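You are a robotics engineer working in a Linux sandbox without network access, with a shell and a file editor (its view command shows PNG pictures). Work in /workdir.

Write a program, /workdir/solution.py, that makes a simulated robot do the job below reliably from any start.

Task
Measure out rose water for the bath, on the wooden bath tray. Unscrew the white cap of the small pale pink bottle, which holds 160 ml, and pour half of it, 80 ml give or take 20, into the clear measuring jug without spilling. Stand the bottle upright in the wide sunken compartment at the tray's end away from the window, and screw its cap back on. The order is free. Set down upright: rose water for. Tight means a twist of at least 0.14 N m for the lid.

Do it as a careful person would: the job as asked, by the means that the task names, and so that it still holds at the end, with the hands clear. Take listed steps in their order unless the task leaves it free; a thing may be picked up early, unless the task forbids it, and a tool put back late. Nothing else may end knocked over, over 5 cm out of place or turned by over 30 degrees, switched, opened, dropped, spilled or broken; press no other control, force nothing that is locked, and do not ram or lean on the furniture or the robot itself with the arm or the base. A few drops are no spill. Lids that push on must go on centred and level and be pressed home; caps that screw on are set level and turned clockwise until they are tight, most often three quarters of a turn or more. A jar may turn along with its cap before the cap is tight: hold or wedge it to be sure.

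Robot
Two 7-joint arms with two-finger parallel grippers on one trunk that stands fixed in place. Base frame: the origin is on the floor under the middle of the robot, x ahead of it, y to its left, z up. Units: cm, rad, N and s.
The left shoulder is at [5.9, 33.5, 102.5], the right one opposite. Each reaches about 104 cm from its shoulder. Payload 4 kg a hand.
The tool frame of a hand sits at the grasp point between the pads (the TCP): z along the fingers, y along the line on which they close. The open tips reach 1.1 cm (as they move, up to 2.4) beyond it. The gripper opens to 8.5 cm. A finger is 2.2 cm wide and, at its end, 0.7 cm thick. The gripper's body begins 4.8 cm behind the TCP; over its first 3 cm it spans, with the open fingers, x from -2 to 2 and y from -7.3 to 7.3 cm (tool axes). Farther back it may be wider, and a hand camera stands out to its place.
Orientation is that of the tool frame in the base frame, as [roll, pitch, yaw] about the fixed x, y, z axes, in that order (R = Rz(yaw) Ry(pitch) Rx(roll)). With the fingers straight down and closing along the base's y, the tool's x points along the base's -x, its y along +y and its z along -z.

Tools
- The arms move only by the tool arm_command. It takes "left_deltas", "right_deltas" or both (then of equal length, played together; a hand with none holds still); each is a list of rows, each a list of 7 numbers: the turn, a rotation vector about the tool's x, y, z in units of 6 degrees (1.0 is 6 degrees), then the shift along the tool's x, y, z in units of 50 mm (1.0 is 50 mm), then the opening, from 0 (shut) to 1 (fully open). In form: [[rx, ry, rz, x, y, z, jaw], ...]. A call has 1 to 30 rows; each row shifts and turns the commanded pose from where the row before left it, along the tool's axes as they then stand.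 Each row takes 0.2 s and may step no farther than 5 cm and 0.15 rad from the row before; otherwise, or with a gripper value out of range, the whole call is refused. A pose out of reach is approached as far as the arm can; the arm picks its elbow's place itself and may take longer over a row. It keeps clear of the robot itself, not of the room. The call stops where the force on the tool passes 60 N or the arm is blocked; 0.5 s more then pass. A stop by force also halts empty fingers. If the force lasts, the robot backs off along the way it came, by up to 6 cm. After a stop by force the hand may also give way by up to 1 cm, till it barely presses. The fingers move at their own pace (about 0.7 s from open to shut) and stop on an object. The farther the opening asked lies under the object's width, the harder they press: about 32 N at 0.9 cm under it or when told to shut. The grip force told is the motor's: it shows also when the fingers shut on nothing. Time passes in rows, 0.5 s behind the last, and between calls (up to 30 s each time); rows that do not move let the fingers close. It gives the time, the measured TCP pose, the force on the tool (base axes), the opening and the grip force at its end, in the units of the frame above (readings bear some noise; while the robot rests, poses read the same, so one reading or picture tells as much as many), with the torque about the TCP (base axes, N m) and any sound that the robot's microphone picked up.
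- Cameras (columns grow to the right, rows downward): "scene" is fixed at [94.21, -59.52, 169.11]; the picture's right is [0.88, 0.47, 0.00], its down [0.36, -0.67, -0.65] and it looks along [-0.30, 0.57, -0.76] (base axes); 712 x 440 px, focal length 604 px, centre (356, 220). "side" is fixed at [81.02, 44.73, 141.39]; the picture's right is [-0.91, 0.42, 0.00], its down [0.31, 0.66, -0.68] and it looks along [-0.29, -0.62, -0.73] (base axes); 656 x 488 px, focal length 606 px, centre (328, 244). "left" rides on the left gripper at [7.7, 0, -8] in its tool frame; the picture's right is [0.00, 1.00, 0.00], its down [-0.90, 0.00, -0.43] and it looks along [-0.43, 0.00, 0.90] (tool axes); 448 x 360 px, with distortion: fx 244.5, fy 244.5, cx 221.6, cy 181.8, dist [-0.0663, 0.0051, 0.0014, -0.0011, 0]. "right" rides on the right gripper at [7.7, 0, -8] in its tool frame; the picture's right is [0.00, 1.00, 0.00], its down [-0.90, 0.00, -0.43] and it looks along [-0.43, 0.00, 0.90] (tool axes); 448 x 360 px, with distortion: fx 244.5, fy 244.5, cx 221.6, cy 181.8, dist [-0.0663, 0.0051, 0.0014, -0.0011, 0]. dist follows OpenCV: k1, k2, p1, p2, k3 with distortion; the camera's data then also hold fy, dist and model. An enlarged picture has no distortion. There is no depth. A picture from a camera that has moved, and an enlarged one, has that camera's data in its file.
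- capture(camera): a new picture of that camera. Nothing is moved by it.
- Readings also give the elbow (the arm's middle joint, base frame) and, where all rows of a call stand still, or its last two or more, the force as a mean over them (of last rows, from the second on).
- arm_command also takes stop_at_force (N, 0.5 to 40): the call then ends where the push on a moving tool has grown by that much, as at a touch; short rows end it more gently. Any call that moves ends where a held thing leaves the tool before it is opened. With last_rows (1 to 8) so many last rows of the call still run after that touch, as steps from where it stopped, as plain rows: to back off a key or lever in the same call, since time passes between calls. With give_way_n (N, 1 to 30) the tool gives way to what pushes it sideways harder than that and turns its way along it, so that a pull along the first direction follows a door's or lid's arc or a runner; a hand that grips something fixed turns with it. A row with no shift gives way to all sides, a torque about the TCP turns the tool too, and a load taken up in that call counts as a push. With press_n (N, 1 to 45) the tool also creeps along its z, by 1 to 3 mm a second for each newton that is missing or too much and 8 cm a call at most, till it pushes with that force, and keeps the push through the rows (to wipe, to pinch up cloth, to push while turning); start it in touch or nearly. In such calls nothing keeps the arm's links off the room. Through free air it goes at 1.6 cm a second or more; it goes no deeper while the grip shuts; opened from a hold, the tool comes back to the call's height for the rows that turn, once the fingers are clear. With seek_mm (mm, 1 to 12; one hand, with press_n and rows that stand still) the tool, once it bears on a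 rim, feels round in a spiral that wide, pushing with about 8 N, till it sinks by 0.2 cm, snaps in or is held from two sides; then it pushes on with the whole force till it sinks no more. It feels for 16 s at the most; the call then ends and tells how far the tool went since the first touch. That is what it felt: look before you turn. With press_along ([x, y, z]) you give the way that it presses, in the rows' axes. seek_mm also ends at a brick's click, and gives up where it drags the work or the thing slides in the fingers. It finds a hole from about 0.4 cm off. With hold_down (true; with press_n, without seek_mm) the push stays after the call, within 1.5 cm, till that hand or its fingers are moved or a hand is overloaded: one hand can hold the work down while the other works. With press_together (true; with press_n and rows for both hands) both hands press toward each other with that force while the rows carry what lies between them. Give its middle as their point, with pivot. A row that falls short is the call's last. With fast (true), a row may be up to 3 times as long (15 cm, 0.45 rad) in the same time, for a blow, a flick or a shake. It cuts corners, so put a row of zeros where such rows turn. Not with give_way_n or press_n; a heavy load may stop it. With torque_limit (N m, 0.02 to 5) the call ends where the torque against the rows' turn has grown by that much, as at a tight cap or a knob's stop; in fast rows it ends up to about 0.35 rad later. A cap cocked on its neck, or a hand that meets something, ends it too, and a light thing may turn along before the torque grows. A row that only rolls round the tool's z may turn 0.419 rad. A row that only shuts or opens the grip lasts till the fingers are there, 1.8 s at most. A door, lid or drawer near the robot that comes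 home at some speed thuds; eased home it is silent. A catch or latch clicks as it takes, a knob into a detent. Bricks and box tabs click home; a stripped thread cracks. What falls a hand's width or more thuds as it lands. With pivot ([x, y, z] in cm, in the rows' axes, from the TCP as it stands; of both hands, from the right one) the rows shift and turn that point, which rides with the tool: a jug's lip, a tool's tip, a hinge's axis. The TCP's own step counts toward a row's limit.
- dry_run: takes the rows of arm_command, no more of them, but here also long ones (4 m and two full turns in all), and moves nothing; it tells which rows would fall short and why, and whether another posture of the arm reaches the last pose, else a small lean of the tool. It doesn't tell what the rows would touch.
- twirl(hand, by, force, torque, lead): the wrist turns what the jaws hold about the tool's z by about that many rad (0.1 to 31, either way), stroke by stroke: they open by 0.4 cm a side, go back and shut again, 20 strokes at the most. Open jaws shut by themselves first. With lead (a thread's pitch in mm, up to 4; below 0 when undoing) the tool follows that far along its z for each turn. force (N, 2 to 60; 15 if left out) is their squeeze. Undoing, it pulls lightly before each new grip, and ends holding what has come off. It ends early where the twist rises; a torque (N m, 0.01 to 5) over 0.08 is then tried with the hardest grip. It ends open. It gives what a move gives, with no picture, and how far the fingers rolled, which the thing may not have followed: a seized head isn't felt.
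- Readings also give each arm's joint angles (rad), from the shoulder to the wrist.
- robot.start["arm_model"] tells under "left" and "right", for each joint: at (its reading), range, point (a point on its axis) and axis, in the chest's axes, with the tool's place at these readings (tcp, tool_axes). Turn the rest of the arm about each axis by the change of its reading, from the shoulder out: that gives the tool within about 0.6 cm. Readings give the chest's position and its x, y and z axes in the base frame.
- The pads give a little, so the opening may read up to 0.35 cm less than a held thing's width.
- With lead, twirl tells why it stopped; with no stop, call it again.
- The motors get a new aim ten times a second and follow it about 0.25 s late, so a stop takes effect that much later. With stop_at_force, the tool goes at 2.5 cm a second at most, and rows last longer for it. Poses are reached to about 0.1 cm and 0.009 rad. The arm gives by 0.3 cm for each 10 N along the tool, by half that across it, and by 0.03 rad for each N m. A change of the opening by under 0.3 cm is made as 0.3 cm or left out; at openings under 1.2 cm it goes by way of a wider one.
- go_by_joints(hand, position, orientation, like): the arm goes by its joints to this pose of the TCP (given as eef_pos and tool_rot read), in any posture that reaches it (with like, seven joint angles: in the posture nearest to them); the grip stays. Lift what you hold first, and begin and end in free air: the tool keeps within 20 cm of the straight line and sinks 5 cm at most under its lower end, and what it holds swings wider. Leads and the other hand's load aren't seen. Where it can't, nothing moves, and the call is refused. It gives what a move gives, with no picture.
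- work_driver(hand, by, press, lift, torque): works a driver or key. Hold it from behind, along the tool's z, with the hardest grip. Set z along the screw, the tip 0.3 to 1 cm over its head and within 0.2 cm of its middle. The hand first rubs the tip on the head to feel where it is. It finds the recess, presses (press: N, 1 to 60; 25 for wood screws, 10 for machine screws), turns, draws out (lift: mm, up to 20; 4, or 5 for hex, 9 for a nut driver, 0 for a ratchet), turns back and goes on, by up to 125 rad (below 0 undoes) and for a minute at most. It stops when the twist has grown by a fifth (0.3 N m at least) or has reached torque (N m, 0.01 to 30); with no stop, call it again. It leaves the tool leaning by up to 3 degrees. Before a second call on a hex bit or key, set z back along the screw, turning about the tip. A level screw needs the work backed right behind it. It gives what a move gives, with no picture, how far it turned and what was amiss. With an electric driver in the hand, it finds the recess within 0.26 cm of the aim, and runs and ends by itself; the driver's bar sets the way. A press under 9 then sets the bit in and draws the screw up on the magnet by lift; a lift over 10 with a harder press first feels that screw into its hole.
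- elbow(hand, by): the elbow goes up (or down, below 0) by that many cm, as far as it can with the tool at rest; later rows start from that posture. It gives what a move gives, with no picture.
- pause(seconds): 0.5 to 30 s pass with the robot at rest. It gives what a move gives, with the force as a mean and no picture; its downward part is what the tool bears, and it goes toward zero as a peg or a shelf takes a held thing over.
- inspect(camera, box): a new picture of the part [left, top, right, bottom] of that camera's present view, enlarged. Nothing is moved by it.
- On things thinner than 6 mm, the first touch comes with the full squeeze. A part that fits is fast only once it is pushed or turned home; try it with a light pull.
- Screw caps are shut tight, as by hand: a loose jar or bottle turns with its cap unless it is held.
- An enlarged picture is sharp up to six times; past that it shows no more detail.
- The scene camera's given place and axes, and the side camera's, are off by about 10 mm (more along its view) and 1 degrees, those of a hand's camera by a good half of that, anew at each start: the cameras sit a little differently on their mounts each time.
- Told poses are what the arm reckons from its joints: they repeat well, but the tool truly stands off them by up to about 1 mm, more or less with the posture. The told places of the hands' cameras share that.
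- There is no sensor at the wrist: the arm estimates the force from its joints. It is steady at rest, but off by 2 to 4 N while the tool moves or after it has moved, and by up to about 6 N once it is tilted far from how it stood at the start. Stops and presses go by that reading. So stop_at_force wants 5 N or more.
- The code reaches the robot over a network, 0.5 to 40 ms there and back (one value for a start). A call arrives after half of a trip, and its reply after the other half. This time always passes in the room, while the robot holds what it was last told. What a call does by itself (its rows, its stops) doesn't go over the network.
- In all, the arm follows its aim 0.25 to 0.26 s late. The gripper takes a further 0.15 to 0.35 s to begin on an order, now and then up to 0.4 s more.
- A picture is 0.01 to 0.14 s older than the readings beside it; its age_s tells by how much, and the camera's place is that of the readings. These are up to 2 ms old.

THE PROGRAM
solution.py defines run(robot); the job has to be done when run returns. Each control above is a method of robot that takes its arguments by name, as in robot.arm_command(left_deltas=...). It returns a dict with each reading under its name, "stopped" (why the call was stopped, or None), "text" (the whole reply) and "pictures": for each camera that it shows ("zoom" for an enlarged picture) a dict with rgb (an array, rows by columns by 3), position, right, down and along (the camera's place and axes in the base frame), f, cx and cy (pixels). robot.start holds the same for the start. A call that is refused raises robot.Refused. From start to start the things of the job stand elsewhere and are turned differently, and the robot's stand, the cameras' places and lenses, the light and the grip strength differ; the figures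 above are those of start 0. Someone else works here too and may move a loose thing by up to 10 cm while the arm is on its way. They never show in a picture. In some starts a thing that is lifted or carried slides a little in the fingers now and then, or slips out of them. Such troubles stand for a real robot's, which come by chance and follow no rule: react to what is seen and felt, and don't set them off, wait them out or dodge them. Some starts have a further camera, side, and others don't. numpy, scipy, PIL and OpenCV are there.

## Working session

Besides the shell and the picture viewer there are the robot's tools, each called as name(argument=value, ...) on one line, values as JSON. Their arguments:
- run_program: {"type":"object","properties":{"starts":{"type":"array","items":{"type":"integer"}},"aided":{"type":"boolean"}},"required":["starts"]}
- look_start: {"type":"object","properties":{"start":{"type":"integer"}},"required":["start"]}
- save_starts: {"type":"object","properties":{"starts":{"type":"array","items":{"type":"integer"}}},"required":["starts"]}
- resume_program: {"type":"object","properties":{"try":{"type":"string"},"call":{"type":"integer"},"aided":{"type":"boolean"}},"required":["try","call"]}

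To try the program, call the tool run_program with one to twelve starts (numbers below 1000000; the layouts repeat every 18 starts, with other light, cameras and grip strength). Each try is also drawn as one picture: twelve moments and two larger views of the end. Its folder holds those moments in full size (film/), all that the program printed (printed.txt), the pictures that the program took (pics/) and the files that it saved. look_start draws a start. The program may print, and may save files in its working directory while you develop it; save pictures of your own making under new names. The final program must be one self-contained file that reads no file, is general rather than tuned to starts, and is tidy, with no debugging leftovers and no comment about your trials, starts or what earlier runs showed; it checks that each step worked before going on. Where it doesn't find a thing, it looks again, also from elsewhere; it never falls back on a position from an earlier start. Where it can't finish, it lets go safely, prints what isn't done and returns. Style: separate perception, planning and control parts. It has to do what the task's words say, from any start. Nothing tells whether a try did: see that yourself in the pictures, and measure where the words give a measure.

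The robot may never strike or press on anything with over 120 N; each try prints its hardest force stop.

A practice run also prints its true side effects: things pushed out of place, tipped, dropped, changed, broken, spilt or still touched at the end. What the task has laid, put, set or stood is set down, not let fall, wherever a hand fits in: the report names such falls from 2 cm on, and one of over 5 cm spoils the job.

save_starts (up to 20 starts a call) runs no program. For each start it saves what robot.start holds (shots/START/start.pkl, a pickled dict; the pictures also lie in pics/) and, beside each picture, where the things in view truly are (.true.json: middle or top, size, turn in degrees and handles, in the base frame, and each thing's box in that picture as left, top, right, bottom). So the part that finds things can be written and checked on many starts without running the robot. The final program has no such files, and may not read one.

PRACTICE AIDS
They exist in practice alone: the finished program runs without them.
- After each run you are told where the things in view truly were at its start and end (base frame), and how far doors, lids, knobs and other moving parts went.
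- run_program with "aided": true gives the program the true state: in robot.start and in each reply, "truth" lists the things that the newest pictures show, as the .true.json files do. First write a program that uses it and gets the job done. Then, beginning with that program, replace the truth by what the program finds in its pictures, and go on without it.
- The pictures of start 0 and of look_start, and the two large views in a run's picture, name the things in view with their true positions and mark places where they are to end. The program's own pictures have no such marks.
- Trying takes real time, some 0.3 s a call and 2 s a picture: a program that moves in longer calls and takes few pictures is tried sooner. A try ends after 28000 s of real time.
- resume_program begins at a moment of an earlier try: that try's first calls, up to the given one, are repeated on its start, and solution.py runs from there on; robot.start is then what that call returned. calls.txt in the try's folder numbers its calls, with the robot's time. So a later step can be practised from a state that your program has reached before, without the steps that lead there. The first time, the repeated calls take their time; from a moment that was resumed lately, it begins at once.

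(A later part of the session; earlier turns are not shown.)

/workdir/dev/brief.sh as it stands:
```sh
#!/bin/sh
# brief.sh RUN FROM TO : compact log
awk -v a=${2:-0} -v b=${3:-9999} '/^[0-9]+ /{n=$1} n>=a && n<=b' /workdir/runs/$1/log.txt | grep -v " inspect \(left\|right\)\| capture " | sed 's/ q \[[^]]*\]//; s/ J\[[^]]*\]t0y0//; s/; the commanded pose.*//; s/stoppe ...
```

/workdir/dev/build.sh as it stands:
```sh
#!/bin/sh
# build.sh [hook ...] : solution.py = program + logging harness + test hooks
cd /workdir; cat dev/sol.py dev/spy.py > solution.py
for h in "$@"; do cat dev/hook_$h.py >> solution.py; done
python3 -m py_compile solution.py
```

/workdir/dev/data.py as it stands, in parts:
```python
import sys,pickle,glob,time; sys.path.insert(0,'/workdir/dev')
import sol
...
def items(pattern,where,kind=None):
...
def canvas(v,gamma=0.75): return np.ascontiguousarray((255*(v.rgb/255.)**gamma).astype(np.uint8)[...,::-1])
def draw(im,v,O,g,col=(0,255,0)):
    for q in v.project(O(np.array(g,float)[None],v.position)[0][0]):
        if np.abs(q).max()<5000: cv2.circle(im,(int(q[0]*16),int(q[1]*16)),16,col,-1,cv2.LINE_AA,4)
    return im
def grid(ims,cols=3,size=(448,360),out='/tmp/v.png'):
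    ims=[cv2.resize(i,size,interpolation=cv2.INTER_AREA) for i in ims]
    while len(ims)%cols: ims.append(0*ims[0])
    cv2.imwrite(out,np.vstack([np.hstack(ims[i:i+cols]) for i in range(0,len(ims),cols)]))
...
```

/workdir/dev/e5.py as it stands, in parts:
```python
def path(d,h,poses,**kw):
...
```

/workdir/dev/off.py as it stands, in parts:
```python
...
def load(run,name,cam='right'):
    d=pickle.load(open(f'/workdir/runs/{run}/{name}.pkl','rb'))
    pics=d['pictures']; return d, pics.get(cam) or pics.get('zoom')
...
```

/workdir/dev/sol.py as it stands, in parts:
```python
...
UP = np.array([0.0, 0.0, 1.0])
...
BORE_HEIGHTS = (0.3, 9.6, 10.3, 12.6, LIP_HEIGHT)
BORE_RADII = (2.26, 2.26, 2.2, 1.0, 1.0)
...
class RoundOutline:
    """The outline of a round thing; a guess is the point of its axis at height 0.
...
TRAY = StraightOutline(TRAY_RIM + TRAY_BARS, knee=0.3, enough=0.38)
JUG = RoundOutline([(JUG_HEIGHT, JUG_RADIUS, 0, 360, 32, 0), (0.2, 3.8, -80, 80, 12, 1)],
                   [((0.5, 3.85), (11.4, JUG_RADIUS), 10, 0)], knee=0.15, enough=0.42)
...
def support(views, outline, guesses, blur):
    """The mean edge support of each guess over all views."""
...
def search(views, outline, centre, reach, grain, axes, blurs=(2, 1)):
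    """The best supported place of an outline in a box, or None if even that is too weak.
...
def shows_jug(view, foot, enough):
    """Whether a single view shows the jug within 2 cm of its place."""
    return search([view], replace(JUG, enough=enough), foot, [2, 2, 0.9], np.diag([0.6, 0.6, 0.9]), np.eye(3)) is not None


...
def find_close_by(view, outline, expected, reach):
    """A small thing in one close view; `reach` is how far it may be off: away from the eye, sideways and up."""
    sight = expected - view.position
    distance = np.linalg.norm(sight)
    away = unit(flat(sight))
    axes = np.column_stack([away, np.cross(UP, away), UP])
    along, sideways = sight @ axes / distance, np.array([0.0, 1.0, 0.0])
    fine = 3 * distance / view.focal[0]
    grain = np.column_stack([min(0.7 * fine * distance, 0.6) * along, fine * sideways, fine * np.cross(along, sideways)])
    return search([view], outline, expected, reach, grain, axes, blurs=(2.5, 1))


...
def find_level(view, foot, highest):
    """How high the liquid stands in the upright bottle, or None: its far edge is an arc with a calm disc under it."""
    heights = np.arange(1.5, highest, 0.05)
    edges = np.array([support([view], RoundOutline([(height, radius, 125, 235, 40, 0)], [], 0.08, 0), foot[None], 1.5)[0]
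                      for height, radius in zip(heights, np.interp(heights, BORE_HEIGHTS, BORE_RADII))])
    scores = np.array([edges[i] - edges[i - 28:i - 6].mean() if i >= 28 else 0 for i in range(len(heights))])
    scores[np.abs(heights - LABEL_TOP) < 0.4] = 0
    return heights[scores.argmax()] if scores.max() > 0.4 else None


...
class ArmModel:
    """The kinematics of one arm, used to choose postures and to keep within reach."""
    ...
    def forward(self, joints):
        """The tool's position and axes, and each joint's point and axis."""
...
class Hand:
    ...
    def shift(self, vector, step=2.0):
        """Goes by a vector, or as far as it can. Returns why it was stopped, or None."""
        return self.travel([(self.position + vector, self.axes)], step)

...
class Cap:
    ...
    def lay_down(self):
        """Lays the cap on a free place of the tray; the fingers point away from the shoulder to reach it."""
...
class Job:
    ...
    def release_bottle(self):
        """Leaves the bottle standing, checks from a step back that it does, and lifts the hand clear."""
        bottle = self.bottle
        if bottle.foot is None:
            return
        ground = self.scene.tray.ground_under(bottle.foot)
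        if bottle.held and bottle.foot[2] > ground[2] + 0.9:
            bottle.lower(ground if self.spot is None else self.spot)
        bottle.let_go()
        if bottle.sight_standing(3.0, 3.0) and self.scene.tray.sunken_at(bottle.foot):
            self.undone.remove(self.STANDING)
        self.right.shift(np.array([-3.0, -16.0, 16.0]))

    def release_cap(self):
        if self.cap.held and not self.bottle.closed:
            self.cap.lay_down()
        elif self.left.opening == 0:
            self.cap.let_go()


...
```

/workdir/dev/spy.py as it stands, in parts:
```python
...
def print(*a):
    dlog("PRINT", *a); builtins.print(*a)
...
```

View /workdir/runs/019_start34/film.png

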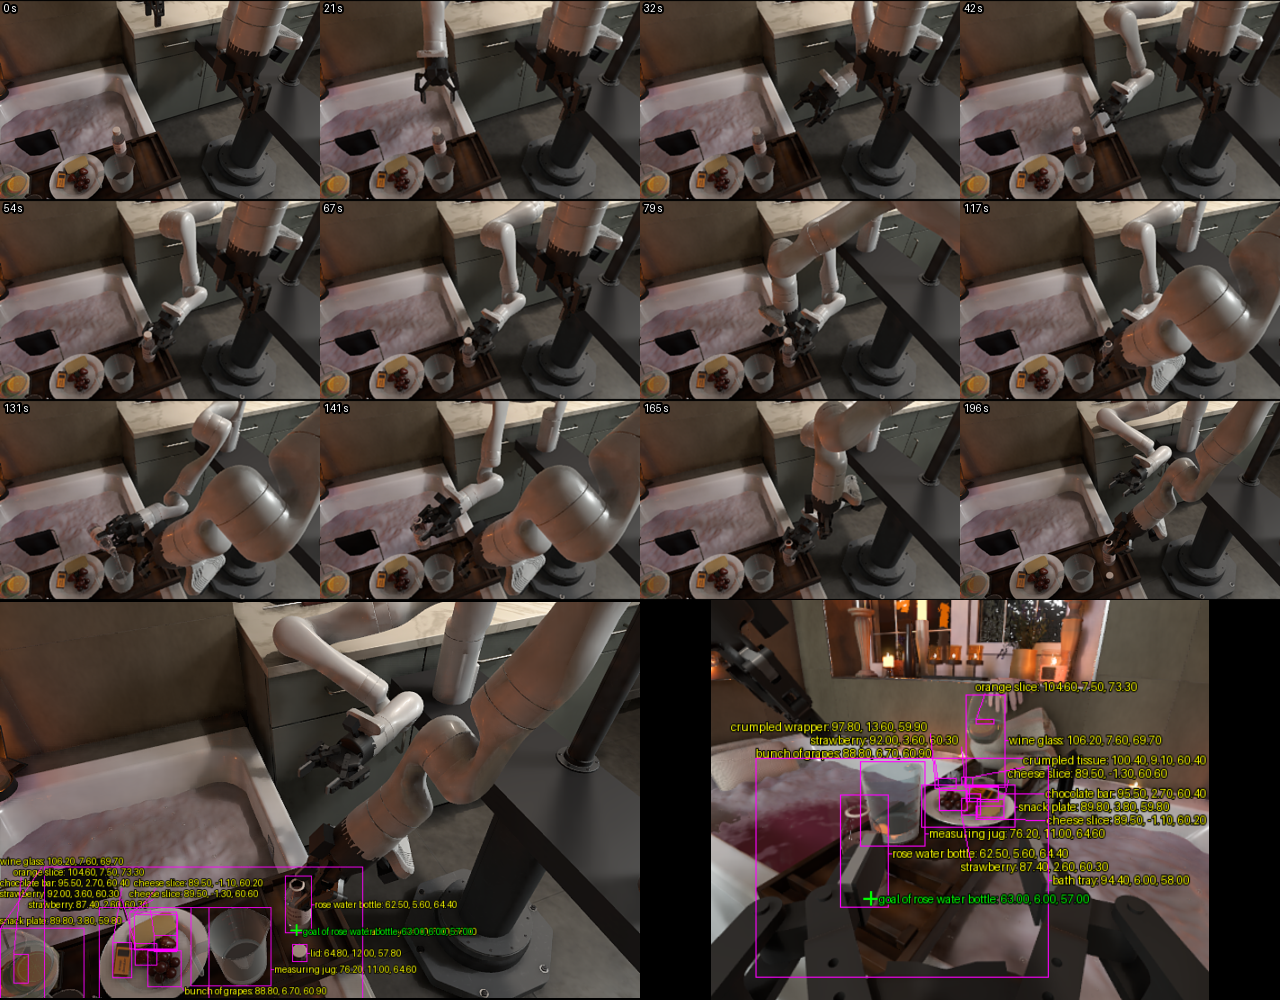

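```bash
cd /workdir; python3 - <<'EOF'
p='dev/sol.py'; s=open(p).read()
s=s.replace("        self.right.shift(np.array([-3.0, -16.0, 16.0]))\n","        self.right.shift(10 * UP)\n")
s=s.replace('''        if self.cap.held and not self.bottle.closed:
            self.cap.lay_down()
''','''        if self.cap.held and not self.bottle.closed:
            self.right.shift(np.array([0.0, -15.0, 20.0]))
            self.cap.lay_down()
''')
open(p,'w').write(s)
import sys,re; sys.path.insert(0,'/workdir/dev')
from data import *
res=[]
for f in sorted(glob.glob('runs/01[4678]_*/log.txt')):
    run=f.split('/')[1]
    st=pickle.load(open(f'runs/{run}/p000.pkl','rb')); M=ArmModel(st,'right')
    cy=[float(l.split('[')[1].split()[1]) for l in open(f) if 'search TRAY [' in l][0]
    best=None
    for l in open(f):
        m=re.match(r'(\d+) t[\d.]+ (\S+) right (\[.*?\]).* q \[([^]]*)\]',l)
        if m:
            q=np.array([float(x) for x in m[4].split()]); P=M.forward(q)[2]
            pts=np.vstack([np.linspace(P[1],P[3],6)[2:],np.linspace(P[3],P[5],6)])
            d=np.hypot(np.maximum(pts[:,1]-(cy-59),0),np.maximum(pts[:,2]-88,0)).min()
            if best is None or d<best[0]: best=(round(d,1),run,m[1],m[2][-30:],P[3],cy)
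    res.append(best)
for r in sorted(res,key=lambda r:r[0])[:8]: print(r)
EOF
```

```text
(np.float64(26.8), '014_start19', '27', 'take>approach>move', array([ 48.06, -31.86, 102.94]), 1.0)
(np.float64(26.8), '016_start1', '11', 'take>approach>move', array([ 48.05, -31.87, 102.93]), 0.93)
(np.float64(27.3), '018_start32', '11', 'take>approach>move', array([ 47.18, -24.34, 102.15]), 5.97)
(np.float64(27.7), '014_start16', '11', 'take>approach>move', array([ 46.78, -22.72, 100.88]), 5.85)
(np.float64(27.9), '014_start14', '15', 'take>find_anew>let_go>shift', array([ 46.45, -21.52, 100.49]), 6.01)
(np.float64(27.9), '017_start22', '11', 'take>approach>move', array([ 46.58, -21.89, 101.74]), 6.08)
(np.float64(28.3), '014_start10', '11', 'take>approach>move', array([ 48.04, -31.02, 102.54]), 0.89)
(np.float64(28.4), '014_start6', '11', 'take>approach>move', array([ 47.96, -30.16, 101.7 ]), 1.06)
```

```bash
cd /workdir; python3 - <<'EOF'
p='dev/sol.py'; s=open(p).read()
s=s.replace('''    return search([view], replace(JUG, enough=enough), foot, [2, 2, 0.9], np.diag([0.6, 0.6, 0.9]), np.eye(3)) is not None
''','''    found = search([view], replace(JUG, enough=enough), foot, [2, 2, 0.9], np.diag([0.6, 0.6, 0.9]), np.eye(3))
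    return found is not None
''')
s=s.replace('''    grain = np.column_stack([min(0.7 * fine * distance, 0.6) * along, fine * sideways, fine * np.cross(along, sideways)])
''','''    coarse = min(0.7 * fine * distance, 0.6)
    grain = np.column_stack([coarse * along, fine * sideways, fine * np.cross(along, sideways)])
''')
s=s.replace('''    edges = np.array([support([view], RoundOutline([(height, radius, 125, 235, 40, 0)], [], 0.08, 0), foot[None], 1.5)[0]
                      for height, radius in zip(heights, np.interp(heights, BORE_HEIGHTS, BORE_RADII))])
''','''    arcs = [RoundOutline([(height, radius, 125, 235, 40, 0)], [], knee=0.08, enough=0)
            for height, radius in zip(heights, np.interp(heights, BORE_HEIGHTS, BORE_RADII))]
    edges = np.array([support([view], arc, foot[None], 1.5)[0] for arc in arcs])
''')
open(p,'w').write(s)
import ast,re,collections
t=ast.parse(s)
names=[n.name for n in ast.walk(t) if isinstance(n,(ast.FunctionDef,ast.ClassDef))]+[x.id for n in t.body if isinstance(n,ast.Assign) for x in n.targets if isinstance(x,ast.Name)]
names+=[n.attr for n in ast.walk(t) if isinstance(n,ast.Attribute) and isinstance(n.ctx,ast.Store)]
print('unused:',[n for n in set(names) if len(re.findall(r'\b'+n+r'\b',s))<2])
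for f in ast.walk(t):
    if isinstance(f,ast.FunctionDef):
        st={n.id for n in ast.walk(f) if isinstance(n,ast.Name) and isinstance(n.ctx,ast.Store)}|{a.arg for a in f.args.args}
        ld={n.id for n in ast.walk(f) if isinstance(n,ast.Name) and isinstance(n.ctx,ast.Load)}
        if st-ld-{'_','self'}: print(f.name,st-ld)
print([i+1 for i,l in enumerate(s.split('\n')) if len(l)>120]); print(re.findall(r'.*print\(.*',s))
EOF
cp dev/sol.py solution.py; python3 -m py_compile solution.py; md5sum solution.py
```

```text
unused: ['run', '__post_init__']
[]
['        print("Not done: " + "; ".join(self.undone) if self.undone else "Done.")', '            print("Trouble:", trouble)']
4da9215fc3f9b37a6f2c6848a702e1bb  solution.py
```

run_program(starts=[108,109,110,111,112,113,114,115,116,117,118,119])

```text
start 108: the program ran to its end; ended at 197 s after 93 calls; force stops 0; side effects: none; picture: runs/020_start108/film.png
truly, at the start (base frame, cm): rose water bottle middle [76.2, -3.7, 66.2], turned 140.0 degrees; measuring jug middle [81.2, 6.0, 64.6], turned 0.0 degrees; bath tray's end compartment top [68.0, 1.0, 57.0], turned -90.0 degrees; lid middle [76.2, -3.7, 73.1], turned 140.0 degrees
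truly, at the end (base frame, cm): rose water bottle middle [67.7, 0.9, 64.4], turned 136.0 degrees; measuring jug middle [81.2, 6.0, 64.6], turned 0.0 degrees; bath tray's end compartment top [68.0, 1.0, 57.0], turned -90.0 degrees; lid middle [67.7, 0.9, 71.3], turned 146.0 degrees; strawberry middle [92.4, -2.4, 60.3], turned 70.0 degrees; bunch of grapes middle [93.8, 1.7, 60.9], turned -80.0 degrees; cheese slice middle [94.5, -6.2, 60.6], turned -78.0 degrees; cheese slice middle [94.5, -6.1, 60.2], turned -83.0 degrees; snack plate middle [94.8, -1.2, 59.8], turned -90.0 degrees; strawberry middle [97.0, -1.4, 60.3], turned -78.0 degrees
truly, parts that move: wire book rest turns from 0 (shut) to 35 (open) degrees: -0 at the start, -0 to -0 on the way, -0 at the end
Done.

start 109: the program ran to its end; ended at 186 s after 91 calls; force stops 0; side effects: none; picture: runs/020_start109/film.png
truly, at the start (base frame, cm): rose water bottle middle [82.4, -3.0, 66.2], turned -166.0 degrees; measuring jug middle [86.2, 6.0, 64.6], turned 0.0 degrees; bath tray's end compartment top [73.0, 1.0, 57.0], turned -90.0 degrees
truly, at the end (base frame, cm): rose water bottle middle [74.9, -3.3, 64.4], turned -168.0 degrees; measuring jug middle [86.2, 6.0, 64.6], turned 0.0 degrees; bath tray's end compartment top [73.0, 1.0, 57.0], turned -90.0 degrees; lid middle [74.9, -3.3, 71.7], turned 106.0 degrees; strawberry middle [97.4, -2.4, 60.3], turned 70.0 degrees; cheese slice middle [99.5, -6.3, 60.6], turned -78.0 degrees; bunch of grapes middle [98.8, 1.7, 60.9], turned -80.0 degrees; cheese slice middle [99.5, -6.1, 60.2], turned -83.0 degrees; snack plate middle [99.8, -1.2, 59.8], turned -90.0 degrees; strawberry middle [102.0, -1.4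, 60.3], turned -78.0 degrees
truly, parts that move: wire book rest turns from 0 (shut) to 35 (open) degrees: -0 at the start, -0 to -0 on the way, -0 at the end
Trouble: the cap did not meet the neck
Not done: standing the bottle; screwing the cap on tight

start 110: the program ran to its end; ended at 218 s after 94 calls; force stops 0; side effects: none; picture: runs/020_start110/film.png
truly, at the start (base frame, cm): rose water bottle middle [77.6, -5.1, 66.2], turned -40.0 degrees; measuring jug middle [81.2, 6.0, 64.6], turned 0.0 degrees; bath tray's end compartment top [68.0, 1.0, 57.0], turned -90.0 degrees; lid middle [77.6, -5.1, 73.1], turned -40.0 degrees
truly, at the end (base frame, cm): rose water bottle middle [67.5, 1.0, 64.4], turned -44.0 degrees; measuring jug middle [81.2, 6.0, 64.6], turned 0.0 degrees; bath tray's end compartment top [68.0, 1.0, 57.0], turned -90.0 degrees; lid middle [67.5, 1.0, 71.3], turned -24.0 degrees; strawberry middle [92.4, -2.4, 60.3], turned 70.0 degrees; bunch of grapes middle [93.8, 1.7, 60.9], turned -80.0 degrees; cheese slice middle [94.5, -6.3, 60.6], turned -78.0 degrees; cheese slice middle [94.5, -6.1, 60.2], turned -83.0 degrees; snack plate middle [94.8, -1.2, 59.8], turned -90.0 degrees; strawberry middle [97.0, -1.4, 60.3], turned -78.0 degrees
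truly, parts that move: wire book rest turns from 0 (shut) to 35 (open) degrees: -0 at the start, -0 to -0 on the way, -0 at the end
Done.

start 111: the program ran to its end; ended at 200 s after 93 calls; force stops 0; side effects: none; picture: runs/020_start111/film.png
truly, at the start (base frame, cm): rose water bottle middle [83.5, -5.3, 66.2], turned 2.0 degrees; measuring jug middle [86.2, 6.0, 64.6], turned 0.0 degrees; bath tray's end compartment top [73.0, 1.0, 57.0], turned -90.0 degrees; lid middle [83.5, -5.3, 73.1], turned 2.0 degrees
truly, at the end (base frame, cm): rose water bottle middle [72.4, 5.7, 64.4], turned 9.0 degrees; measuring jug middle [86.2, 6.0, 64.6], turned 0.0 degrees; bath tray's end compartment top [73.0, 1.0, 57.0], turned -90.0 degrees; lid middle [72.4, 5.7, 71.3], turned 14.0 degrees; strawberry middle [97.4, -2.4, 60.3], turned 70.0 degrees; bunch of grapes middle [98.8, 1.7, 60.9], turned -80.0 degrees; cheese slice middle [99.5, -6.2, 60.6], turned -78.0 degrees; cheese slice middle [99.5, -6.1, 60.2], turned -83.0 degrees; snack plate middle [99.8, -1.2, 59.8], turned -90.0 degrees; strawberry middle [102.0, -1.4, 60.3], turned -78.0 degrees
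truly, parts that move: wire book rest turns from 0 (shut) to 35 (open) degrees: -0 at the start, -0 to -0 on the way, -0 at the end
Done.

start 112: the program ran to its end; ended at 211 s after 94 calls; force stops 0; side effects: none; picture: runs/020_start112/film.png
truly, at the start (base frame, cm): rose water bottle middle [74.6, 0.2, 66.2], turned -70.0 degrees; measuring jug middle [76.2, 11.0, 64.6], turned 0.0 degrees; bath tray's end compartment top [63.0, 6.0, 57.0], turned -90.0 degrees; lid middle [74.6, 0.2, 73.1], turned -70.0 degrees
truly, at the end (base frame, cm): rose water bottle middle [62.8, 6.1, 64.4], turned -75.0 degrees; measuring jug middle [76.2, 11.0, 64.6], turned 0.0 degrees; bath tray's end compartment top [63.0, 6.0, 57.0], turned -90.0 degrees; lid middle [62.8, 6.1, 71.3], turned -37.0 degrees; strawberry middle [87.4, 2.6, 60.3], turned 70.0 degrees; bunch of grapes middle [88.8, 6.7, 60.9], turned -80.0 degrees; cheese slice middle [89.5, -1.3, 60.6], turned -78.0 degrees; cheese slice middle [89.5, -1.1, 60.2], turned -83.0 degrees; snack plate middle [89.8, 3.8, 59.8], turned -90.0 degrees; strawberry middle [92.0, 3.6, 60.3], turned -78.0 degrees
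truly, parts that move: wire book rest turns from 0 (shut) to 35 (open) degrees: -0 at the start, -0 to -0 on the way, -0 at the end
Done.

start 113: the program ran to its end; ended at 212 s after 103 calls; force stops 0; side effects: none; picture: runs/020_start113/film.png
truly, at the start (base frame, cm): rose water bottle middle [84.1, -4.4, 66.2], turned 107.0 degrees; measuring jug middle [86.2, 6.0, 64.6], turned 0.0 degrees; bath tray's end compartment top [73.0, 1.0, 57.0], turned -90.0 degrees
truly, at the end (base frame, cm): rose water bottle middle [73.1, 6.0, 64.4], turned 105.0 degrees; measuring jug middle [86.2, 6.0, 64.6], turned 0.0 degrees; bath tray's end compartment top [73.0, 1.0, 57.0], turned -90.0 degrees; lid middle [73.1, 6.0, 71.3], turned 126.0 degrees; strawberry middle [97.4, -2.4, 60.3], turned 70.0 degrees; bunch of grapes middle [98.8, 1.7, 60.9], turned -80.0 degrees; cheese slice middle [99.5, -6.3, 60.6], turned -78.0 degrees; cheese slice middle [99.5, -6.1, 60.2], turned -83.0 degrees; snack plate middle [99.8, -1.2, 59.8], turned -90.0 degrees; strawberry middle [102.0, -1.4, 60.3], turned -78.0 degrees
truly, parts that move: wire book rest turns from 0 (shut) to 35 (open) degrees: -0 at the start, -0 to -0 on the way, -0 at the end
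Done.

start 114: the program ran to its end; ended at 212 s after 91 calls; force stops 0; side effects: none; picture: runs/020_start114/film.png
truly, at the start (base frame, cm): rose water bottle middle [76.8, -7.0, 66.2], turned 140.0 degrees; measuring jug middle [81.2, 6.0, 64.6], turned 0.0 degrees; bath tray's end compartment top [68.0, 1.0, 57.0], turned -90.0 degrees; lid middle [76.8, -7.0, 73.1], turned 140.0 degrees
truly, at the end (base frame, cm): rose water bottle middle [76.8, -7.0, 66.2], turned 140.0 degrees; measuring jug middle [81.2, 6.0, 64.6], turned 0.0 degrees; bath tray's end compartment top [68.0, 1.0, 57.0], turned -90.0 degrees; lid middle [76.8, -7.0, 73.1], turned 140.0 degrees; strawberry middle [92.4, -2.4, 60.3], turned 70.0 degrees; cheese slice middle [94.5, -6.3, 60.6], turned -78.0 degrees; cheese slice middle [94.5, -6.1, 60.2], turned -83.0 degrees; bunch of grapes middle [93.8, 1.7, 60.9], turned -80.0 degrees; snack plate middle [94.8, -1.2, 59.8], turned -90.0 degrees
truly, parts that move: wire book rest turns from 0 (shut) to 35 (open) degrees: -0 at the start, -0 to -0 on the way, -0 at the end
Trouble: the bottle could not be gripped
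Not done: pouring half of the rose water; standing the bottle

start 115: the program ran to its end; ended at 201 s after 93 calls; force stops 0; side effects: none; picture: runs/020_start115/film.png
truly, at the start (base frame, cm): rose water bottle middle [75.6, -5.9, 66.2], turned 15.0 degrees; measuring jug middle [81.2, 6.0, 64.6], turned 0.0 degrees; bath tray's end compartment top [68.0, 1.0, 57.0], turned -90.0 degrees; lid middle [75.6, -5.9, 73.1], turned 15.0 degrees
truly, at the end (base frame, cm): rose water bottle middle [67.6, 1.0, 64.4], turned 16.0 degrees; measuring jug middle [81.2, 6.0, 64.6], turned 0.0 degrees; bath tray's end compartment top [68.0, 1.0, 57.0], turned -90.0 degrees; lid middle [67.6, 1.0, 71.3], turned 36.0 degrees; strawberry middle [92.4, -2.4, 60.3], turned 70.0 degrees; bunch of grapes middle [93.8, 1.7, 60.9], turned -80.0 degrees; cheese slice middle [94.5, -6.3, 60.6], turned -78.0 degrees; cheese slice middle [94.5, -6.1, 60.2], turned -83.0 degrees; snack plate middle [94.8, -1.2, 59.8], turned -90.0 degrees; strawberry middle [97.0, -1.4, 60.3], turned -78.0 degrees
truly, parts that move: wire book rest turns from 0 (shut) to 35 (open) degrees: -0 at the start, -0 to -0 on the way, -0 at the end
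Done.

start 116: the program ran to its end; ended at 210 s after 94 calls; force stops 0; side effects: none; picture: runs/020_start116/film.png
truly, at the start (base frame, cm): rose water bottle middle [81.0, -3.7, 66.2], turned -6.0 degrees; measuring jug middle [81.2, 6.0, 64.6], turned 0.0 degrees; bath tray's end compartment top [68.0, 1.0, 57.0], turned -90.0 degrees; lid middle [81.0, -3.7, 73.1], turned -6.0 degrees
truly, at the end (base frame, cm): rose water bottle middle [67.3, 1.0, 64.4], turned -15.0 degrees; measuring jug middle [81.2, 6.0, 64.6], turned 0.0 degrees; bath tray's end compartment top [68.0, 1.0, 57.0], turned -90.0 degrees; lid middle [67.3, 1.0, 71.3], turned 5.0 degrees; strawberry middle [92.4, -2.4, 60.3], turned 70.0 degrees; bunch of grapes middle [93.8, 1.7, 60.9], turned -80.0 degrees; cheese slice middle [94.5, -6.3, 60.6], turned -78.0 degrees; cheese slice middle [94.5, -6.1, 60.2], turned -83.0 degrees; snack plate middle [94.8, -1.2, 59.8], turned -90.0 degrees; strawberry middle [97.0, -1.4, 60.3], turned -78.0 degrees
truly, parts that move: wire book rest turns from 0 (shut) to 35 (open) degrees: -0 at the start, -0 to -0 on the way, -0 at the end
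Done.

start 117: the program ran to its end; ended at 222 s after 94 calls; force stops 0; side effects: none; picture: runs/020_start117/film.png
truly, at the start (base frame, cm): rose water bottle middle [85.6, -10.2, 66.2], turned -80.0 degrees; measuring jug middle [86.2, 1.0, 64.6], turned 0.0 degrees; bath tray's end compartment top [73.0, -4.0, 57.0], turned -90.0 degrees; lid middle [85.6, -10.2, 73.1], turned -80.0 degrees
truly, at the end (base frame, cm): rose water bottle middle [72.3, 0.5, 64.4], turned -78.0 degrees; measuring jug middle [86.2, 1.0, 64.6], turned 0.0 degrees; bath tray's end compartment top [73.0, -4.0, 57.0], turned -90.0 degrees; lid middle [72.3, 0.5, 71.3], turned -59.0 degrees; strawberry middle [97.4, -7.4, 60.3], turned 70.0 degrees; bunch of grapes middle [98.8, -3.3, 60.9], turned -80.0 degrees; cheese slice middle [99.5, -11.2, 60.6], turned -78.0 degrees; cheese slice middle [99.5, -11.1, 60.2], turned -83.0 degrees; snack plate middle [99.8, -6.2, 59.8], turned -90.0 degrees; strawberry middle [102.0, -6.4, 60.3], turned -78.0 degrees
truly, parts that move: wire book rest turns from 0 (shut) to 35 (open) degrees: -0 at the start, -0 to -0 on the way, -0 at the end
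Done.

start 118: the program ran to its end; ended at 211 s after 94 calls; force stops 0; side effects: none; picture: runs/020_start118/film.png
truly, at the start (base frame, cm): rose water bottle middle [85.0, -7.0, 66.2], turned 46.0 degrees; measuring jug middle [86.2, 6.0, 64.6], turned 0.0 degrees; bath tray's end compartment top [73.0, 1.0, 57.0], turned -90.0 degrees; lid middle [85.0, -7.0, 73.1], turned 46.0 degrees
truly, at the end (base frame, cm): rose water bottle middle [72.7, 5.8, 64.4], turned 45.0 degrees; measuring jug middle [86.2, 6.0, 64.6], turned 0.0 degrees; bath tray's end compartment top [73.0, 1.0, 57.0], turned -90.0 degrees; lid middle [72.7, 5.8, 71.3], turned 64.0 degrees; strawberry middle [97.4, -2.4, 60.3], turned 70.0 degrees; bunch of grapes middle [98.8, 1.7, 60.9], turned -80.0 degrees; cheese slice middle [99.5, -6.3, 60.6], turned -78.0 degrees; cheese slice middle [99.5, -6.1, 60.2], turned -83.0 degrees; snack plate middle [99.8, -1.2, 59.8], turned -90.0 degrees; strawberry middle [102.0, -1.4, 60.3], turned -78.0 degrees
truly, parts that move: wire book rest turns from 0 (shut) to 35 (open) degrees: -0 at the start, -0 to -0 on the way, -0 at the end
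Done.

start 119: the program ran to its end; ended at 196 s after 93 calls; force stops 0; side effects: none; picture: runs/020_start119/film.png
truly, at the start (base frame, cm): rose water bottle middle [80.3, -11.3, 66.2], turned -16.0 degrees; measuring jug middle [81.2, 1.0, 64.6], turned 0.0 degrees; bath tray's end compartment top [68.0, -4.0, 57.0], turned -90.0 degrees; lid middle [80.3, -11.3, 73.1], turned -16.0 degrees
truly, at the end (base frame, cm): rose water bottle middle [67.7, -3.1, 64.4], turned -14.0 degrees; measuring jug middle [81.2, 1.0, 64.6], turned 0.0 degrees; bath tray's end compartment top [68.0, -4.0, 57.0], turned -90.0 degrees; lid middle [67.7, -3.1, 71.3], turned -6.0 degrees; strawberry middle [92.4, -7.4, 60.3], turned 70.0 degrees; bunch of grapes middle [93.8, -3.3, 60.9], turned -80.0 degrees; cheese slice middle [94.5, -11.3, 60.6], turned -78.0 degrees; cheese slice middle [94.5, -11.1, 60.2], turned -83.0 degrees; snack plate middle [94.8, -6.2, 59.8], turned -90.0 degrees; strawberry middle [97.0, -6.4, 60.3], turned -78.0 degrees
truly, parts that move: wire book rest turns from 0 (shut) to 35 (open) degrees: -0 at the start, -0 to -0 on the way, -0 at the end
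Done.
```

```bash
cd /workdir; dev/build.sh; ls runs/020_start109/pics | head -50 | tr '\n' ' '; cat runs/020_start109/calls.txt | tr '\n' ';' | cut -c1-2500
```

```text
000_left.json 000_left.png 000_right.json 000_right.png 000_scene.json 000_scene.png 000_side.json 000_side.png 003_right.json 003_right.png 006_right.json 006_right.png 009_right.json 009_right.png 012_right.json 012_right.png 014_right.json 014_right.png 017_zoom.json 017_zoom.png 018_right.json 018_right.png 020_zoom.json 020_zoom.png 022_zoom.json 022_zoom.png 026_zoom.json 026_zoom.png 027_zoom.json 027_zoom.png 029_zoom.json 029_zoom.png 032_zoom.json 032_zoom.png 034_zoom.json 034_zoom.png 038_zoom.json 038_zoom.png 041_zoom.json 041_zoom.png 045_zoom.json 045_zoom.png 047_zoom.json 047_zoom.png 051_zoom.json 051_zoom.png 055_zoom.json 055_zoom.png 061_zoom.json 061_zoom.png 1 11.9 s go_by_joints;2 11.9 s capture;3 19.0 s go_by_joints;4 19.0 s capture;5 25.2 s go_by_joints;6 25.2 s capture;7 31.5 s go_by_joints;8 31.5 s capture;9 35.3 s go_by_joints;10 35.3 s capture;11 41.6 s arm_command;12 41.7 s inspect;13 42.0 s capture;14 43.5 s arm_command;15 43.5 s inspect;16 45.0 s arm_command;17 45.0 s inspect;18 46.0 s arm_command;19 47.6 s arm_command;20 47.6 s inspect;21 47.8 s inspect;22 49.0 s arm_command;23 49.0 s inspect;24 53.4 s arm_command;25 53.4 s inspect;26 54.7 s arm_command;27 54.7 s inspect;28 55.6 s arm_command;29 60.5 s arm_command;30 60.5 s inspect;31 62.1 s arm_command;32 63.4 s arm_command;33 63.4 s inspect;34 64.3 s arm_command;35 66.1 s arm_command;36 66.2 s inspect;37 67.1 s arm_command;38 67.1 s inspect;39 70.2 s arm_command;40 71.7 s arm_command;41 71.8 s inspect;42 75.6 s arm_command;43 78.9 s arm_command;44 78.9 s inspect;45 80.7 s arm_command;46 82.0 s arm_command;47 103.6 s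 twirl;48 105.1 s arm_command;49 105.1 s inspect;50 107.5 s arm_command;51 108.2 s arm_command;52 111.0 s go_by_joints;53 112.1 s arm_command;54 112.1 s inspect;55 115.7 s arm_command;56 118.4 s arm_command;57 118.4 s inspect;58 118.6 s capture;59 125.3 s arm_command;60 130.8 s arm_command;61 136.2 s arm_command;62 136.3 s inspect;63 139.0 s arm_command;64 142.7 s arm_command;65 142.7 s inspect;66 143.7 s arm_command;67 148.6 s arm_command;68 148.6 s inspect;69 149.9 s arm_command;70 151.3 s arm_command;71 151.3 s inspect;72 152.4 s arm_command;73 154.1 s arm_command;74 154.1 s inspect;75 154.4 s inspect;76 155.2 s arm_command;77 158.4 s go_by_joints;78 158.4 s inspect;79 160.8 s arm_command;80 161.8 s arm_command;81 166.0 s arm_command;82 166.7 s arm_command;83 167.8 s arm_command;84 169.7 s arm_command;85 169.7 s inspect;86 171.6 s arm_command;87 174.7 s arm_command;88 180.4 s arm_command;89 181.8 s arm_command;90 182.9 s arm_command;91 185.5 s arm_command;
```

run_program(starts=[109,114], aided=true)

```text
start 109: the program ran to its end; ended at 198 s after 93 calls; force stops 0; side effects: none; picture: runs/021_start109/film.png
truly, at the start (base frame, cm): rose water bottle middle [82.4, -3.0, 66.2], turned -166.0 degrees; measuring jug middle [86.2, 6.0, 64.6], turned 0.0 degrees; bath tray's end compartment top [73.0, 1.0, 57.0], turned -90.0 degrees
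truly, at the end (base frame, cm): rose water bottle middle [72.5, 5.8, 64.4], turned -171.0 degrees; measuring jug middle [86.2, 6.0, 64.6], turned 0.0 degrees; bath tray's end compartment top [73.0, 1.0, 57.0], turned -90.0 degrees; lid middle [72.5, 5.8, 71.3], turned -165.0 degrees; strawberry middle [97.4, -2.4, 60.3], turned 70.0 degrees; bunch of grapes middle [98.8, 1.7, 60.9], turned -80.0 degrees; cheese slice middle [99.5, -6.3, 60.6], turned -78.0 degrees; cheese slice middle [99.5, -6.1, 60.2], turned -83.0 degrees; snack plate middle [99.8, -1.2, 59.8], turned -90.0 degrees; strawberry middle [102.0, -1.4, 60.3], turned -78.0 degrees
truly, parts that move: wire book rest turns from 0 (shut) to 35 (open) degrees: -0 at the start, -0 to -0 on the way, -0 at the end
Done.

start 114: the program ran to its end; ended at 205 s after 85 calls; force stops 0; side effects: none; picture: runs/021_start114/film.png
truly, at the start (base frame, cm): rose water bottle middle [76.8, -7.0, 66.2], turned 140.0 degrees; measuring jug middle [81.2, 6.0, 64.6], turned 0.0 degrees; bath tray's end compartment top [68.0, 1.0, 57.0], turned -90.0 degrees; lid middle [76.8, -7.0, 73.1], turned 140.0 degrees
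truly, at the end (base frame, cm): rose water bottle middle [76.8, -7.0, 66.2], turned 140.0 degrees; measuring jug middle [81.2, 6.0, 64.6], turned 0.0 degrees; bath tray's end compartment top [68.0, 1.0, 57.0], turned -90.0 degrees; lid middle [76.8, -7.0, 73.1], turned 140.0 degrees; strawberry middle [92.4, -2.4, 60.3], turned 70.0 degrees; cheese slice middle [94.5, -6.3, 60.6], turned -78.0 degrees; cheese slice middle [94.5, -6.1, 60.2], turned -83.0 degrees; bunch of grapes middle [93.8, 1.7, 60.9], turned -80.0 degrees; snack plate middle [94.8, -1.2, 59.8], turned -90.0 degrees
truly, parts that move: wire book rest turns from 0 (shut) to 35 (open) degrees: -0 at the start, -0 to -0 on the way, -0 at the end
Trouble: the bottle could not be gripped
Not done: pouring half of the rose water; standing the bottle
```

```bash
cd /workdir; grep "search\|mount" runs/021_start114/log.txt | head -20; dev/brief.sh 021_start114 11 20 200 | sed 's/ F \[[^]]*\]//'; ls runs/020_start109 runs/020_start109/film; ls runs/020_start109/pics/*.png | xargs -n1 basename | tr '\n' ' '; cat runs/020_start109/pics/078* 2>/dev/null | head -0
```

```text
    search TRAY_AFAR [68.62  0.8  56.72 -0.  ] off [ 2.62  0.8  -0.28 -0.  ] score 0.58  1.4s
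    mount [-0.3   0.12 -0.57] [ 0.83  0.22 -0.2 ]
    search TRAY [67.61  0.53 56.38 -0.  ] off [-1.02 -0.26 -0.34  0.  ] score 0.50  1.7s
    search JUG [79.84  5.8  59.05] off [0.23 5.27 0.88] score 0.56  0.8s
    search CAP_AFAR [76.68 -7.17 73.87] off [-0.93 -7.7   1.49] score 0.56  0.9s
    search CAP [77.27 -6.68 73.87] off [0.59 0.49 0.6 ] score 0.53  0.3s
    search JUG [79.11  5.27 59.11] off [-0.73 -0.53  0.06] score 0.52  0.1s
    search CAP [78.64 -5.73 73.67] off [1.37 0.96 0.39] score 0.48  0.3s
    search JUG [79.84  5.89 59.02] off [0.23 5.36 0.84] score 0.56  0.9s
    search CAP_AFAR [76.67 -7.17 73.87] off [-0.94 -7.7   1.49] score 0.56  1.0s
    search CAP [77.02 -6.86 73.87] off [0.36 0.32 0.6 ] score 0.60  0.4s
    search CAP [77.86 -6.32 73.87] off [0.84 0.54 0.6 ] score 0.48  0.3s
    search CAP [76.62 -7.03 73.18] off [-1.24 -0.72 -0.09] score 0.40 REJECTED 0.3s
    search JUG [79.84  5.87 59.02] off [0.23 5.34 0.84] score 0.57  0.8s
    search CAP_AFAR [76.7  -7.21 73.87] off [-0.91 -7.73  1.49] score 0.55  0.7s
    search CAP [77.53 -6.48 73.87] off [0.83 0.72 0.6 ] score 0.48  0.3s
    search CAP [78.62 -5.78 73.65] off [1.09 0.71 0.38] score 0.45 REJECTED 0.3s
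    search JUG [79.86  5.85 59.05] off [0.25 5.32 0.88] score 0.57  0.8s
    search CAP_AFAR [76.71 -7.16 73.87] off [-0.9  -7.69  1.49] score 0.56  0.8s
    search CAP [77.08 -6.9  73.87] off [0.36 0.26 0.6 ] score 0.55  0.3s
11 t41.1 take>approach>move right [66.33, -13.12, 67.93] w 6.61  B[76.8, -7.0, 66.2]t0y140 L[76.8, -7.0, 73.1]t0y140 
    search CAP [77.27 -6.68 73.87] off [0.59 0.49 0.6 ] score 0.53  0.3s
    search JUG [79.11  5.27 59.11] off [-0.73 -0.53  0.06] score 0.52  0.1s
14 t42.9 take>approach>move right [72.09, -9.63, 67.07] w 6.64  B[76.8, -7.0, 66.2]t0y140 L[76.8, -7.0, 73.1]t0y140 
    search CAP [78.64 -5.73 73.67] off [1.37 0.96 0.39] score 0.48  0.3s
16 t43.9 take>find_anew>let_go>grip>stay right [72.12, -9.63, 67.16] w 6.61  B[76.8, -7.0, 66.2]t0y140 L[76.8, -7.0, 73.1]t0y140 
17 t45.0 take>find_anew>let_go>shift right [68.35, -11.78, 67.15] w 6.64  B[76.8, -7.0, 66.2]t0y140 L[76.8, -7.0, 73.1]t0y140 
18 t46.7 take>find_anew>find_things>move right [59.01, -10.9, 74.22] w 6.64  B[76.8, -7.0, 66.2]t0y140 L[76.8, -7.0, 73.1]t0y140 
19 t54.5 take>find_anew>find_things>look_from_all_sides>swing>swing right [72.08, -1.51, 88.7] w 6.64  B[76.8, -7.0, 66.2]t0y140 L[76.8, -7.0, 73.1]t0y140 
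runs/020_start109:
calls.txt
film
film.png
pics
printed.txt
solution.py

runs/020_start109/film:
00_0s.png
01_19s.png
02_32s.png
03_48s.png
04_61s.png
05_72s.png
06_104s.png
07_118s.png
08_136s.png
09_151s.png
10_170s.png
11_186s.png
000_left.png 000_right.png 000_scene.png 000_side.png 003_right.png 006_right.png 009_right.png 012_right.png 014_right.png 017_zoom.png 018_right.png 020_zoom.png 022_zoom.png 026_zoom.png 027_zoom.png 029_zoom.png 032_zoom.png 034_zoom.png 038_zoom.png 041_zoom.png 045_zoom.png 047_zoom.png 051_zoom.png 055_zoom.png 061_zoom.png 067_zoom.png 071_zoom.png 072_left.png 078_zoom.png 081_zoom.png 085_zoom.png 089_zoom.png 092_zoom.png 093_zoom.png 096_zoom.png 105_zoom.png 
```

View /workdir/runs/020_start109/film.png

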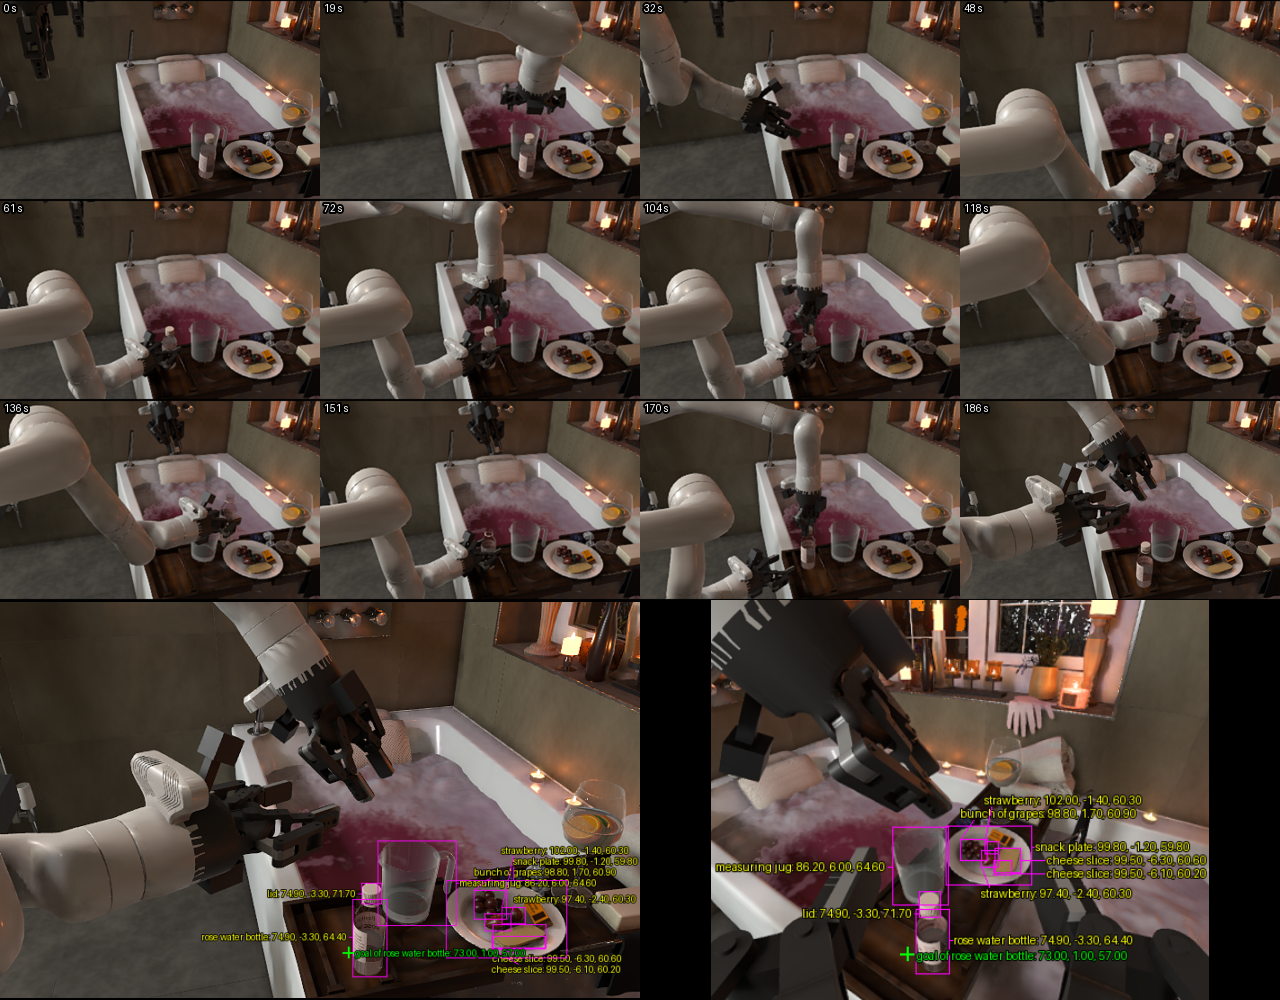

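```bash
cd /workdir; cat > /tmp/t6.py <<'EOF'
import sys,re,json; sys.path.insert(0,'/workdir/dev')
from data import *
rows=[]
for f in sorted(glob.glob('/workdir/runs/0[12][0-9]_*/log.txt')):
    run=f.split('/')[-2]
    if int(run[:3])<13: continue
    log=open(f).read()
    g=lambda k: np.array([float(x) for x in re.search(r'search '+k+r' \[([^]]*)\]',log)[1].split()])
    st=pickle.load(open(f'/workdir/runs/{run}/p000.pkl','rb')); T={t['name']:t for t in st['truth']}
    C=np.array([t for n,t in T.items() if 'compartment' in n][0].get('top') or [t for n,t in T.items() if 'compartment' in n][0]['centre'])
    B=np.array(T['rose water bottle']['centre'])
    print(run.ljust(14),'tray',g('TRAY')-[*C,0],'jug',g('JUG')-(C+[11.85,4.85,1.8]),'cap',g('CAP_AFAR')-(B+[0,0,7.7]))
EOF
python3 /tmp/t6.py; python3 - <<'EOF'
import sys; sys.path.insert(0,'/workdir/dev')
from data import *
g=list(items('021_start114','look_from_all_sides'))[5:9]
ims=[]
for d in g:
    v=d['view']; im=canvas(v,0.5); im=cv2.resize(im,None,fx=1,fy=1)
    draw(im,v,TRAY,[67.61,0.53,56.38,0],(0,0,255)); draw(im,v,TRAY,[68,1,57,0],(0,255,0)); ims.append(im)
    print(support([v],TRAY,np.array([[67.61,0.53,56.38,0],[68,1,57,0]]),1))
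grid(ims,2,(672,540))
EOF
```

```text
013_start4     tray [-0.16  0.23  0.06 -0.01] jug [-0.08  0.1   0.28] cap [-0.1   0.14 -0.13]
013_start9     tray [ 0.02 -0.09 -0.09  0.  ] jug [0.04 0.01 0.03] cap [-0.13  0.01 -0.15]
014_start10    tray [ 0.03 -0.11 -0.19 -0.  ] jug [-0.07 -0.08 -0.06] cap [-0.13 -0.01 -0.3 ]
014_start11    tray [-0.17 -0.05  0.    0.  ] jug [-0.12  0.02  0.34] cap [-0.09  0.09  0.17]
014_start12    tray [ 0.05 -0.05  0.   -0.  ] jug [ 0.01 -0.02  0.16] cap [ 0.01  0.01 -0.23]
014_start13    tray [ 0.   -0.11 -0.19  0.  ] jug [ 0.    0.02 -0.13] cap [ 0.08  0.03 -0.44]
014_start14    tray [-0.05  0.01 -0.06  0.  ] jug [-0.15 -0.02  0.34] cap [-0.07  0.08 -0.15]
014_start16    tray [-0.08 -0.15  0.03 -0.  ] jug [ 0.02 -0.13  0.22] cap [-0.06 -0.08 -0.19]
014_start17    tray [-0.08  0.06  0.09 -0.  ] jug [-0.02  0.17  0.16] cap [-0.05  0.11 -0.16]
014_start18    tray [-0.11 -0.06 -0.16  0.  ] jug [-0.04  0.1  -0.09] cap [-0.14  0.06 -0.3 ]
014_start19    tray [-0.14  0.   -0.19 -0.  ] jug [ 0.01  0.1  -0.03] cap [-0.06  0.06 -0.33]
014_start3     tray [-0.09 -0.05 -0.06 -0.01] jug [-0.03 -0.05  0.09] cap [-0.08 -0.04 -0.29]
014_start5     tray [ 0.02 -0.1   0.03  0.  ] jug [-0.04 -0.04  0.25] cap [-0.01 -0.01  0.  ]
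014_start6     tray [ 0.03  0.06 -0.06  0.  ] jug [0.02 0.07 0.12] cap [-0.08  0.1  -0.32]
015_start1     tray [-0.05 -0.05 -0.09  0.  ] jug [-0.02 -0.03  0.  ] cap [-0.08 -0.07 -0.23]
016_start1     tray [-0.02 -0.07 -0.09  0.  ] jug [-0.01 -0.03  0.  ] cap [-0.03 -0.04 -0.15]
016_start8     tray [-0.06 -0.18 -0.09  0.  ] jug [ 0.   -0.1   0.09] cap [-0.06 -0.11 -0.04]
017_start20    tray [ 0.19 -0.18 -0.19  0.  ] jug [ 0.02 -0.23  0.06] cap [ 0.03 -0.12 -0.07]
017_start21    tray [ 0.06 -0.14 -0.25  0.  ] jug [-0.08 -0.21  0.19] cap [ 0.01 -0.07 -0.02]
017_start22    tray [ 0.02  0.08  0.16 -0.  ] jug [0.11 0.1  0.37] cap [0.07 0.07 0.16]
017_start23    tray [ 0.02  0.03 -0.09 -0.  ] jug [-0.09 -0.03  0.06] cap [-0.11  0.11 -0.21]
017_start24    tray [-0.02 -0.04 -0.25  0.01] jug [-0.11  0.01 -0.09] cap [-0.13  0.11 -0.11]
017_start25    tray [-0.19 -0.08  0.09  0.  ] jug [-0.12  0.    0.22] cap [-0.11  0.02  0.09]
017_start26    tray [-0.09 -0.16 -0.09 -0.  ] jug [ 0.   -0.07 -0.09] cap [-0.1  -0.09 -0.18]
017_start27    tray [-0.02 -0.06 -0.19  0.  ] jug [-0.07  0.06 -0.13] cap [-0.15  0.05  0.04]
017_start28    tray [-0.02  0.11 -0.16 -0.  ] jug [ 0.14  0.21 -0.09] cap [-0.1   0.15 -0.1 ]
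017_start29    tray [ 0.03 -0.09  0.03 -0.  ] jug [-0.02 -0.06  0.16] cap [-0.06 -0.01  0.  ]
017_start30    tray [-0.05 -0.08  0.03  0.  ] jug [-0.05 -0.05  0.37] cap [0.02 0.01 0.  ]
017_start31    tray [-0.2  -0.05  0.09 -0.  ] jug [-0.02  0.1   0.22] cap [-0.02  0.03  0.15]
018_start32    tray [ 0.09 -0.03 -0.25  0.  ] jug [-0.08 -0.06 -0.06] cap [ 0.02  0.1  -0.14]
018_start33    tray [ 0.02  0.01 -0.12  0.  ] jug [-0.04  0.03  0.19] cap [ 0.2   0.02 -0.21]
018_start45    tray [ 0.27 -0.32 -0.34  0.02] jug [-0.14 -0.15  0.06] cap [0.11 0.   0.13]
019_start34    tray [-0.06  0.   -0.09 -0.  ] jug [-0.13 -0.15  0.28] cap [-0.12  0.   -0.01]
019_start35    tray [-0.06 -0.14 -0.25  0.01] jug [-0.07 -0.02 -0.16] cap [-0.15  0.01 -0.14]
019_start45    tray [ 0.61 -0.23 -0.75  0.02] jug [-0.09 -0.25 -0.19] cap [ 0.02  0.13 -0.16]
021_start109   tray [-0.11 -0.01  0.09 -0.01] jug [0.03 0.07 0.09] cap [-0.09 -0.04  0.01]
021_start114   tray [-0.39 -0.47 -0.62 -0.  ] jug [-0.01 -0.05  0.25] cap [-0.12 -0.17 -0.03]
[0.44 0.31]
[0.48 0.31]
[0.39 0.26]
[0.5  0.14]
```

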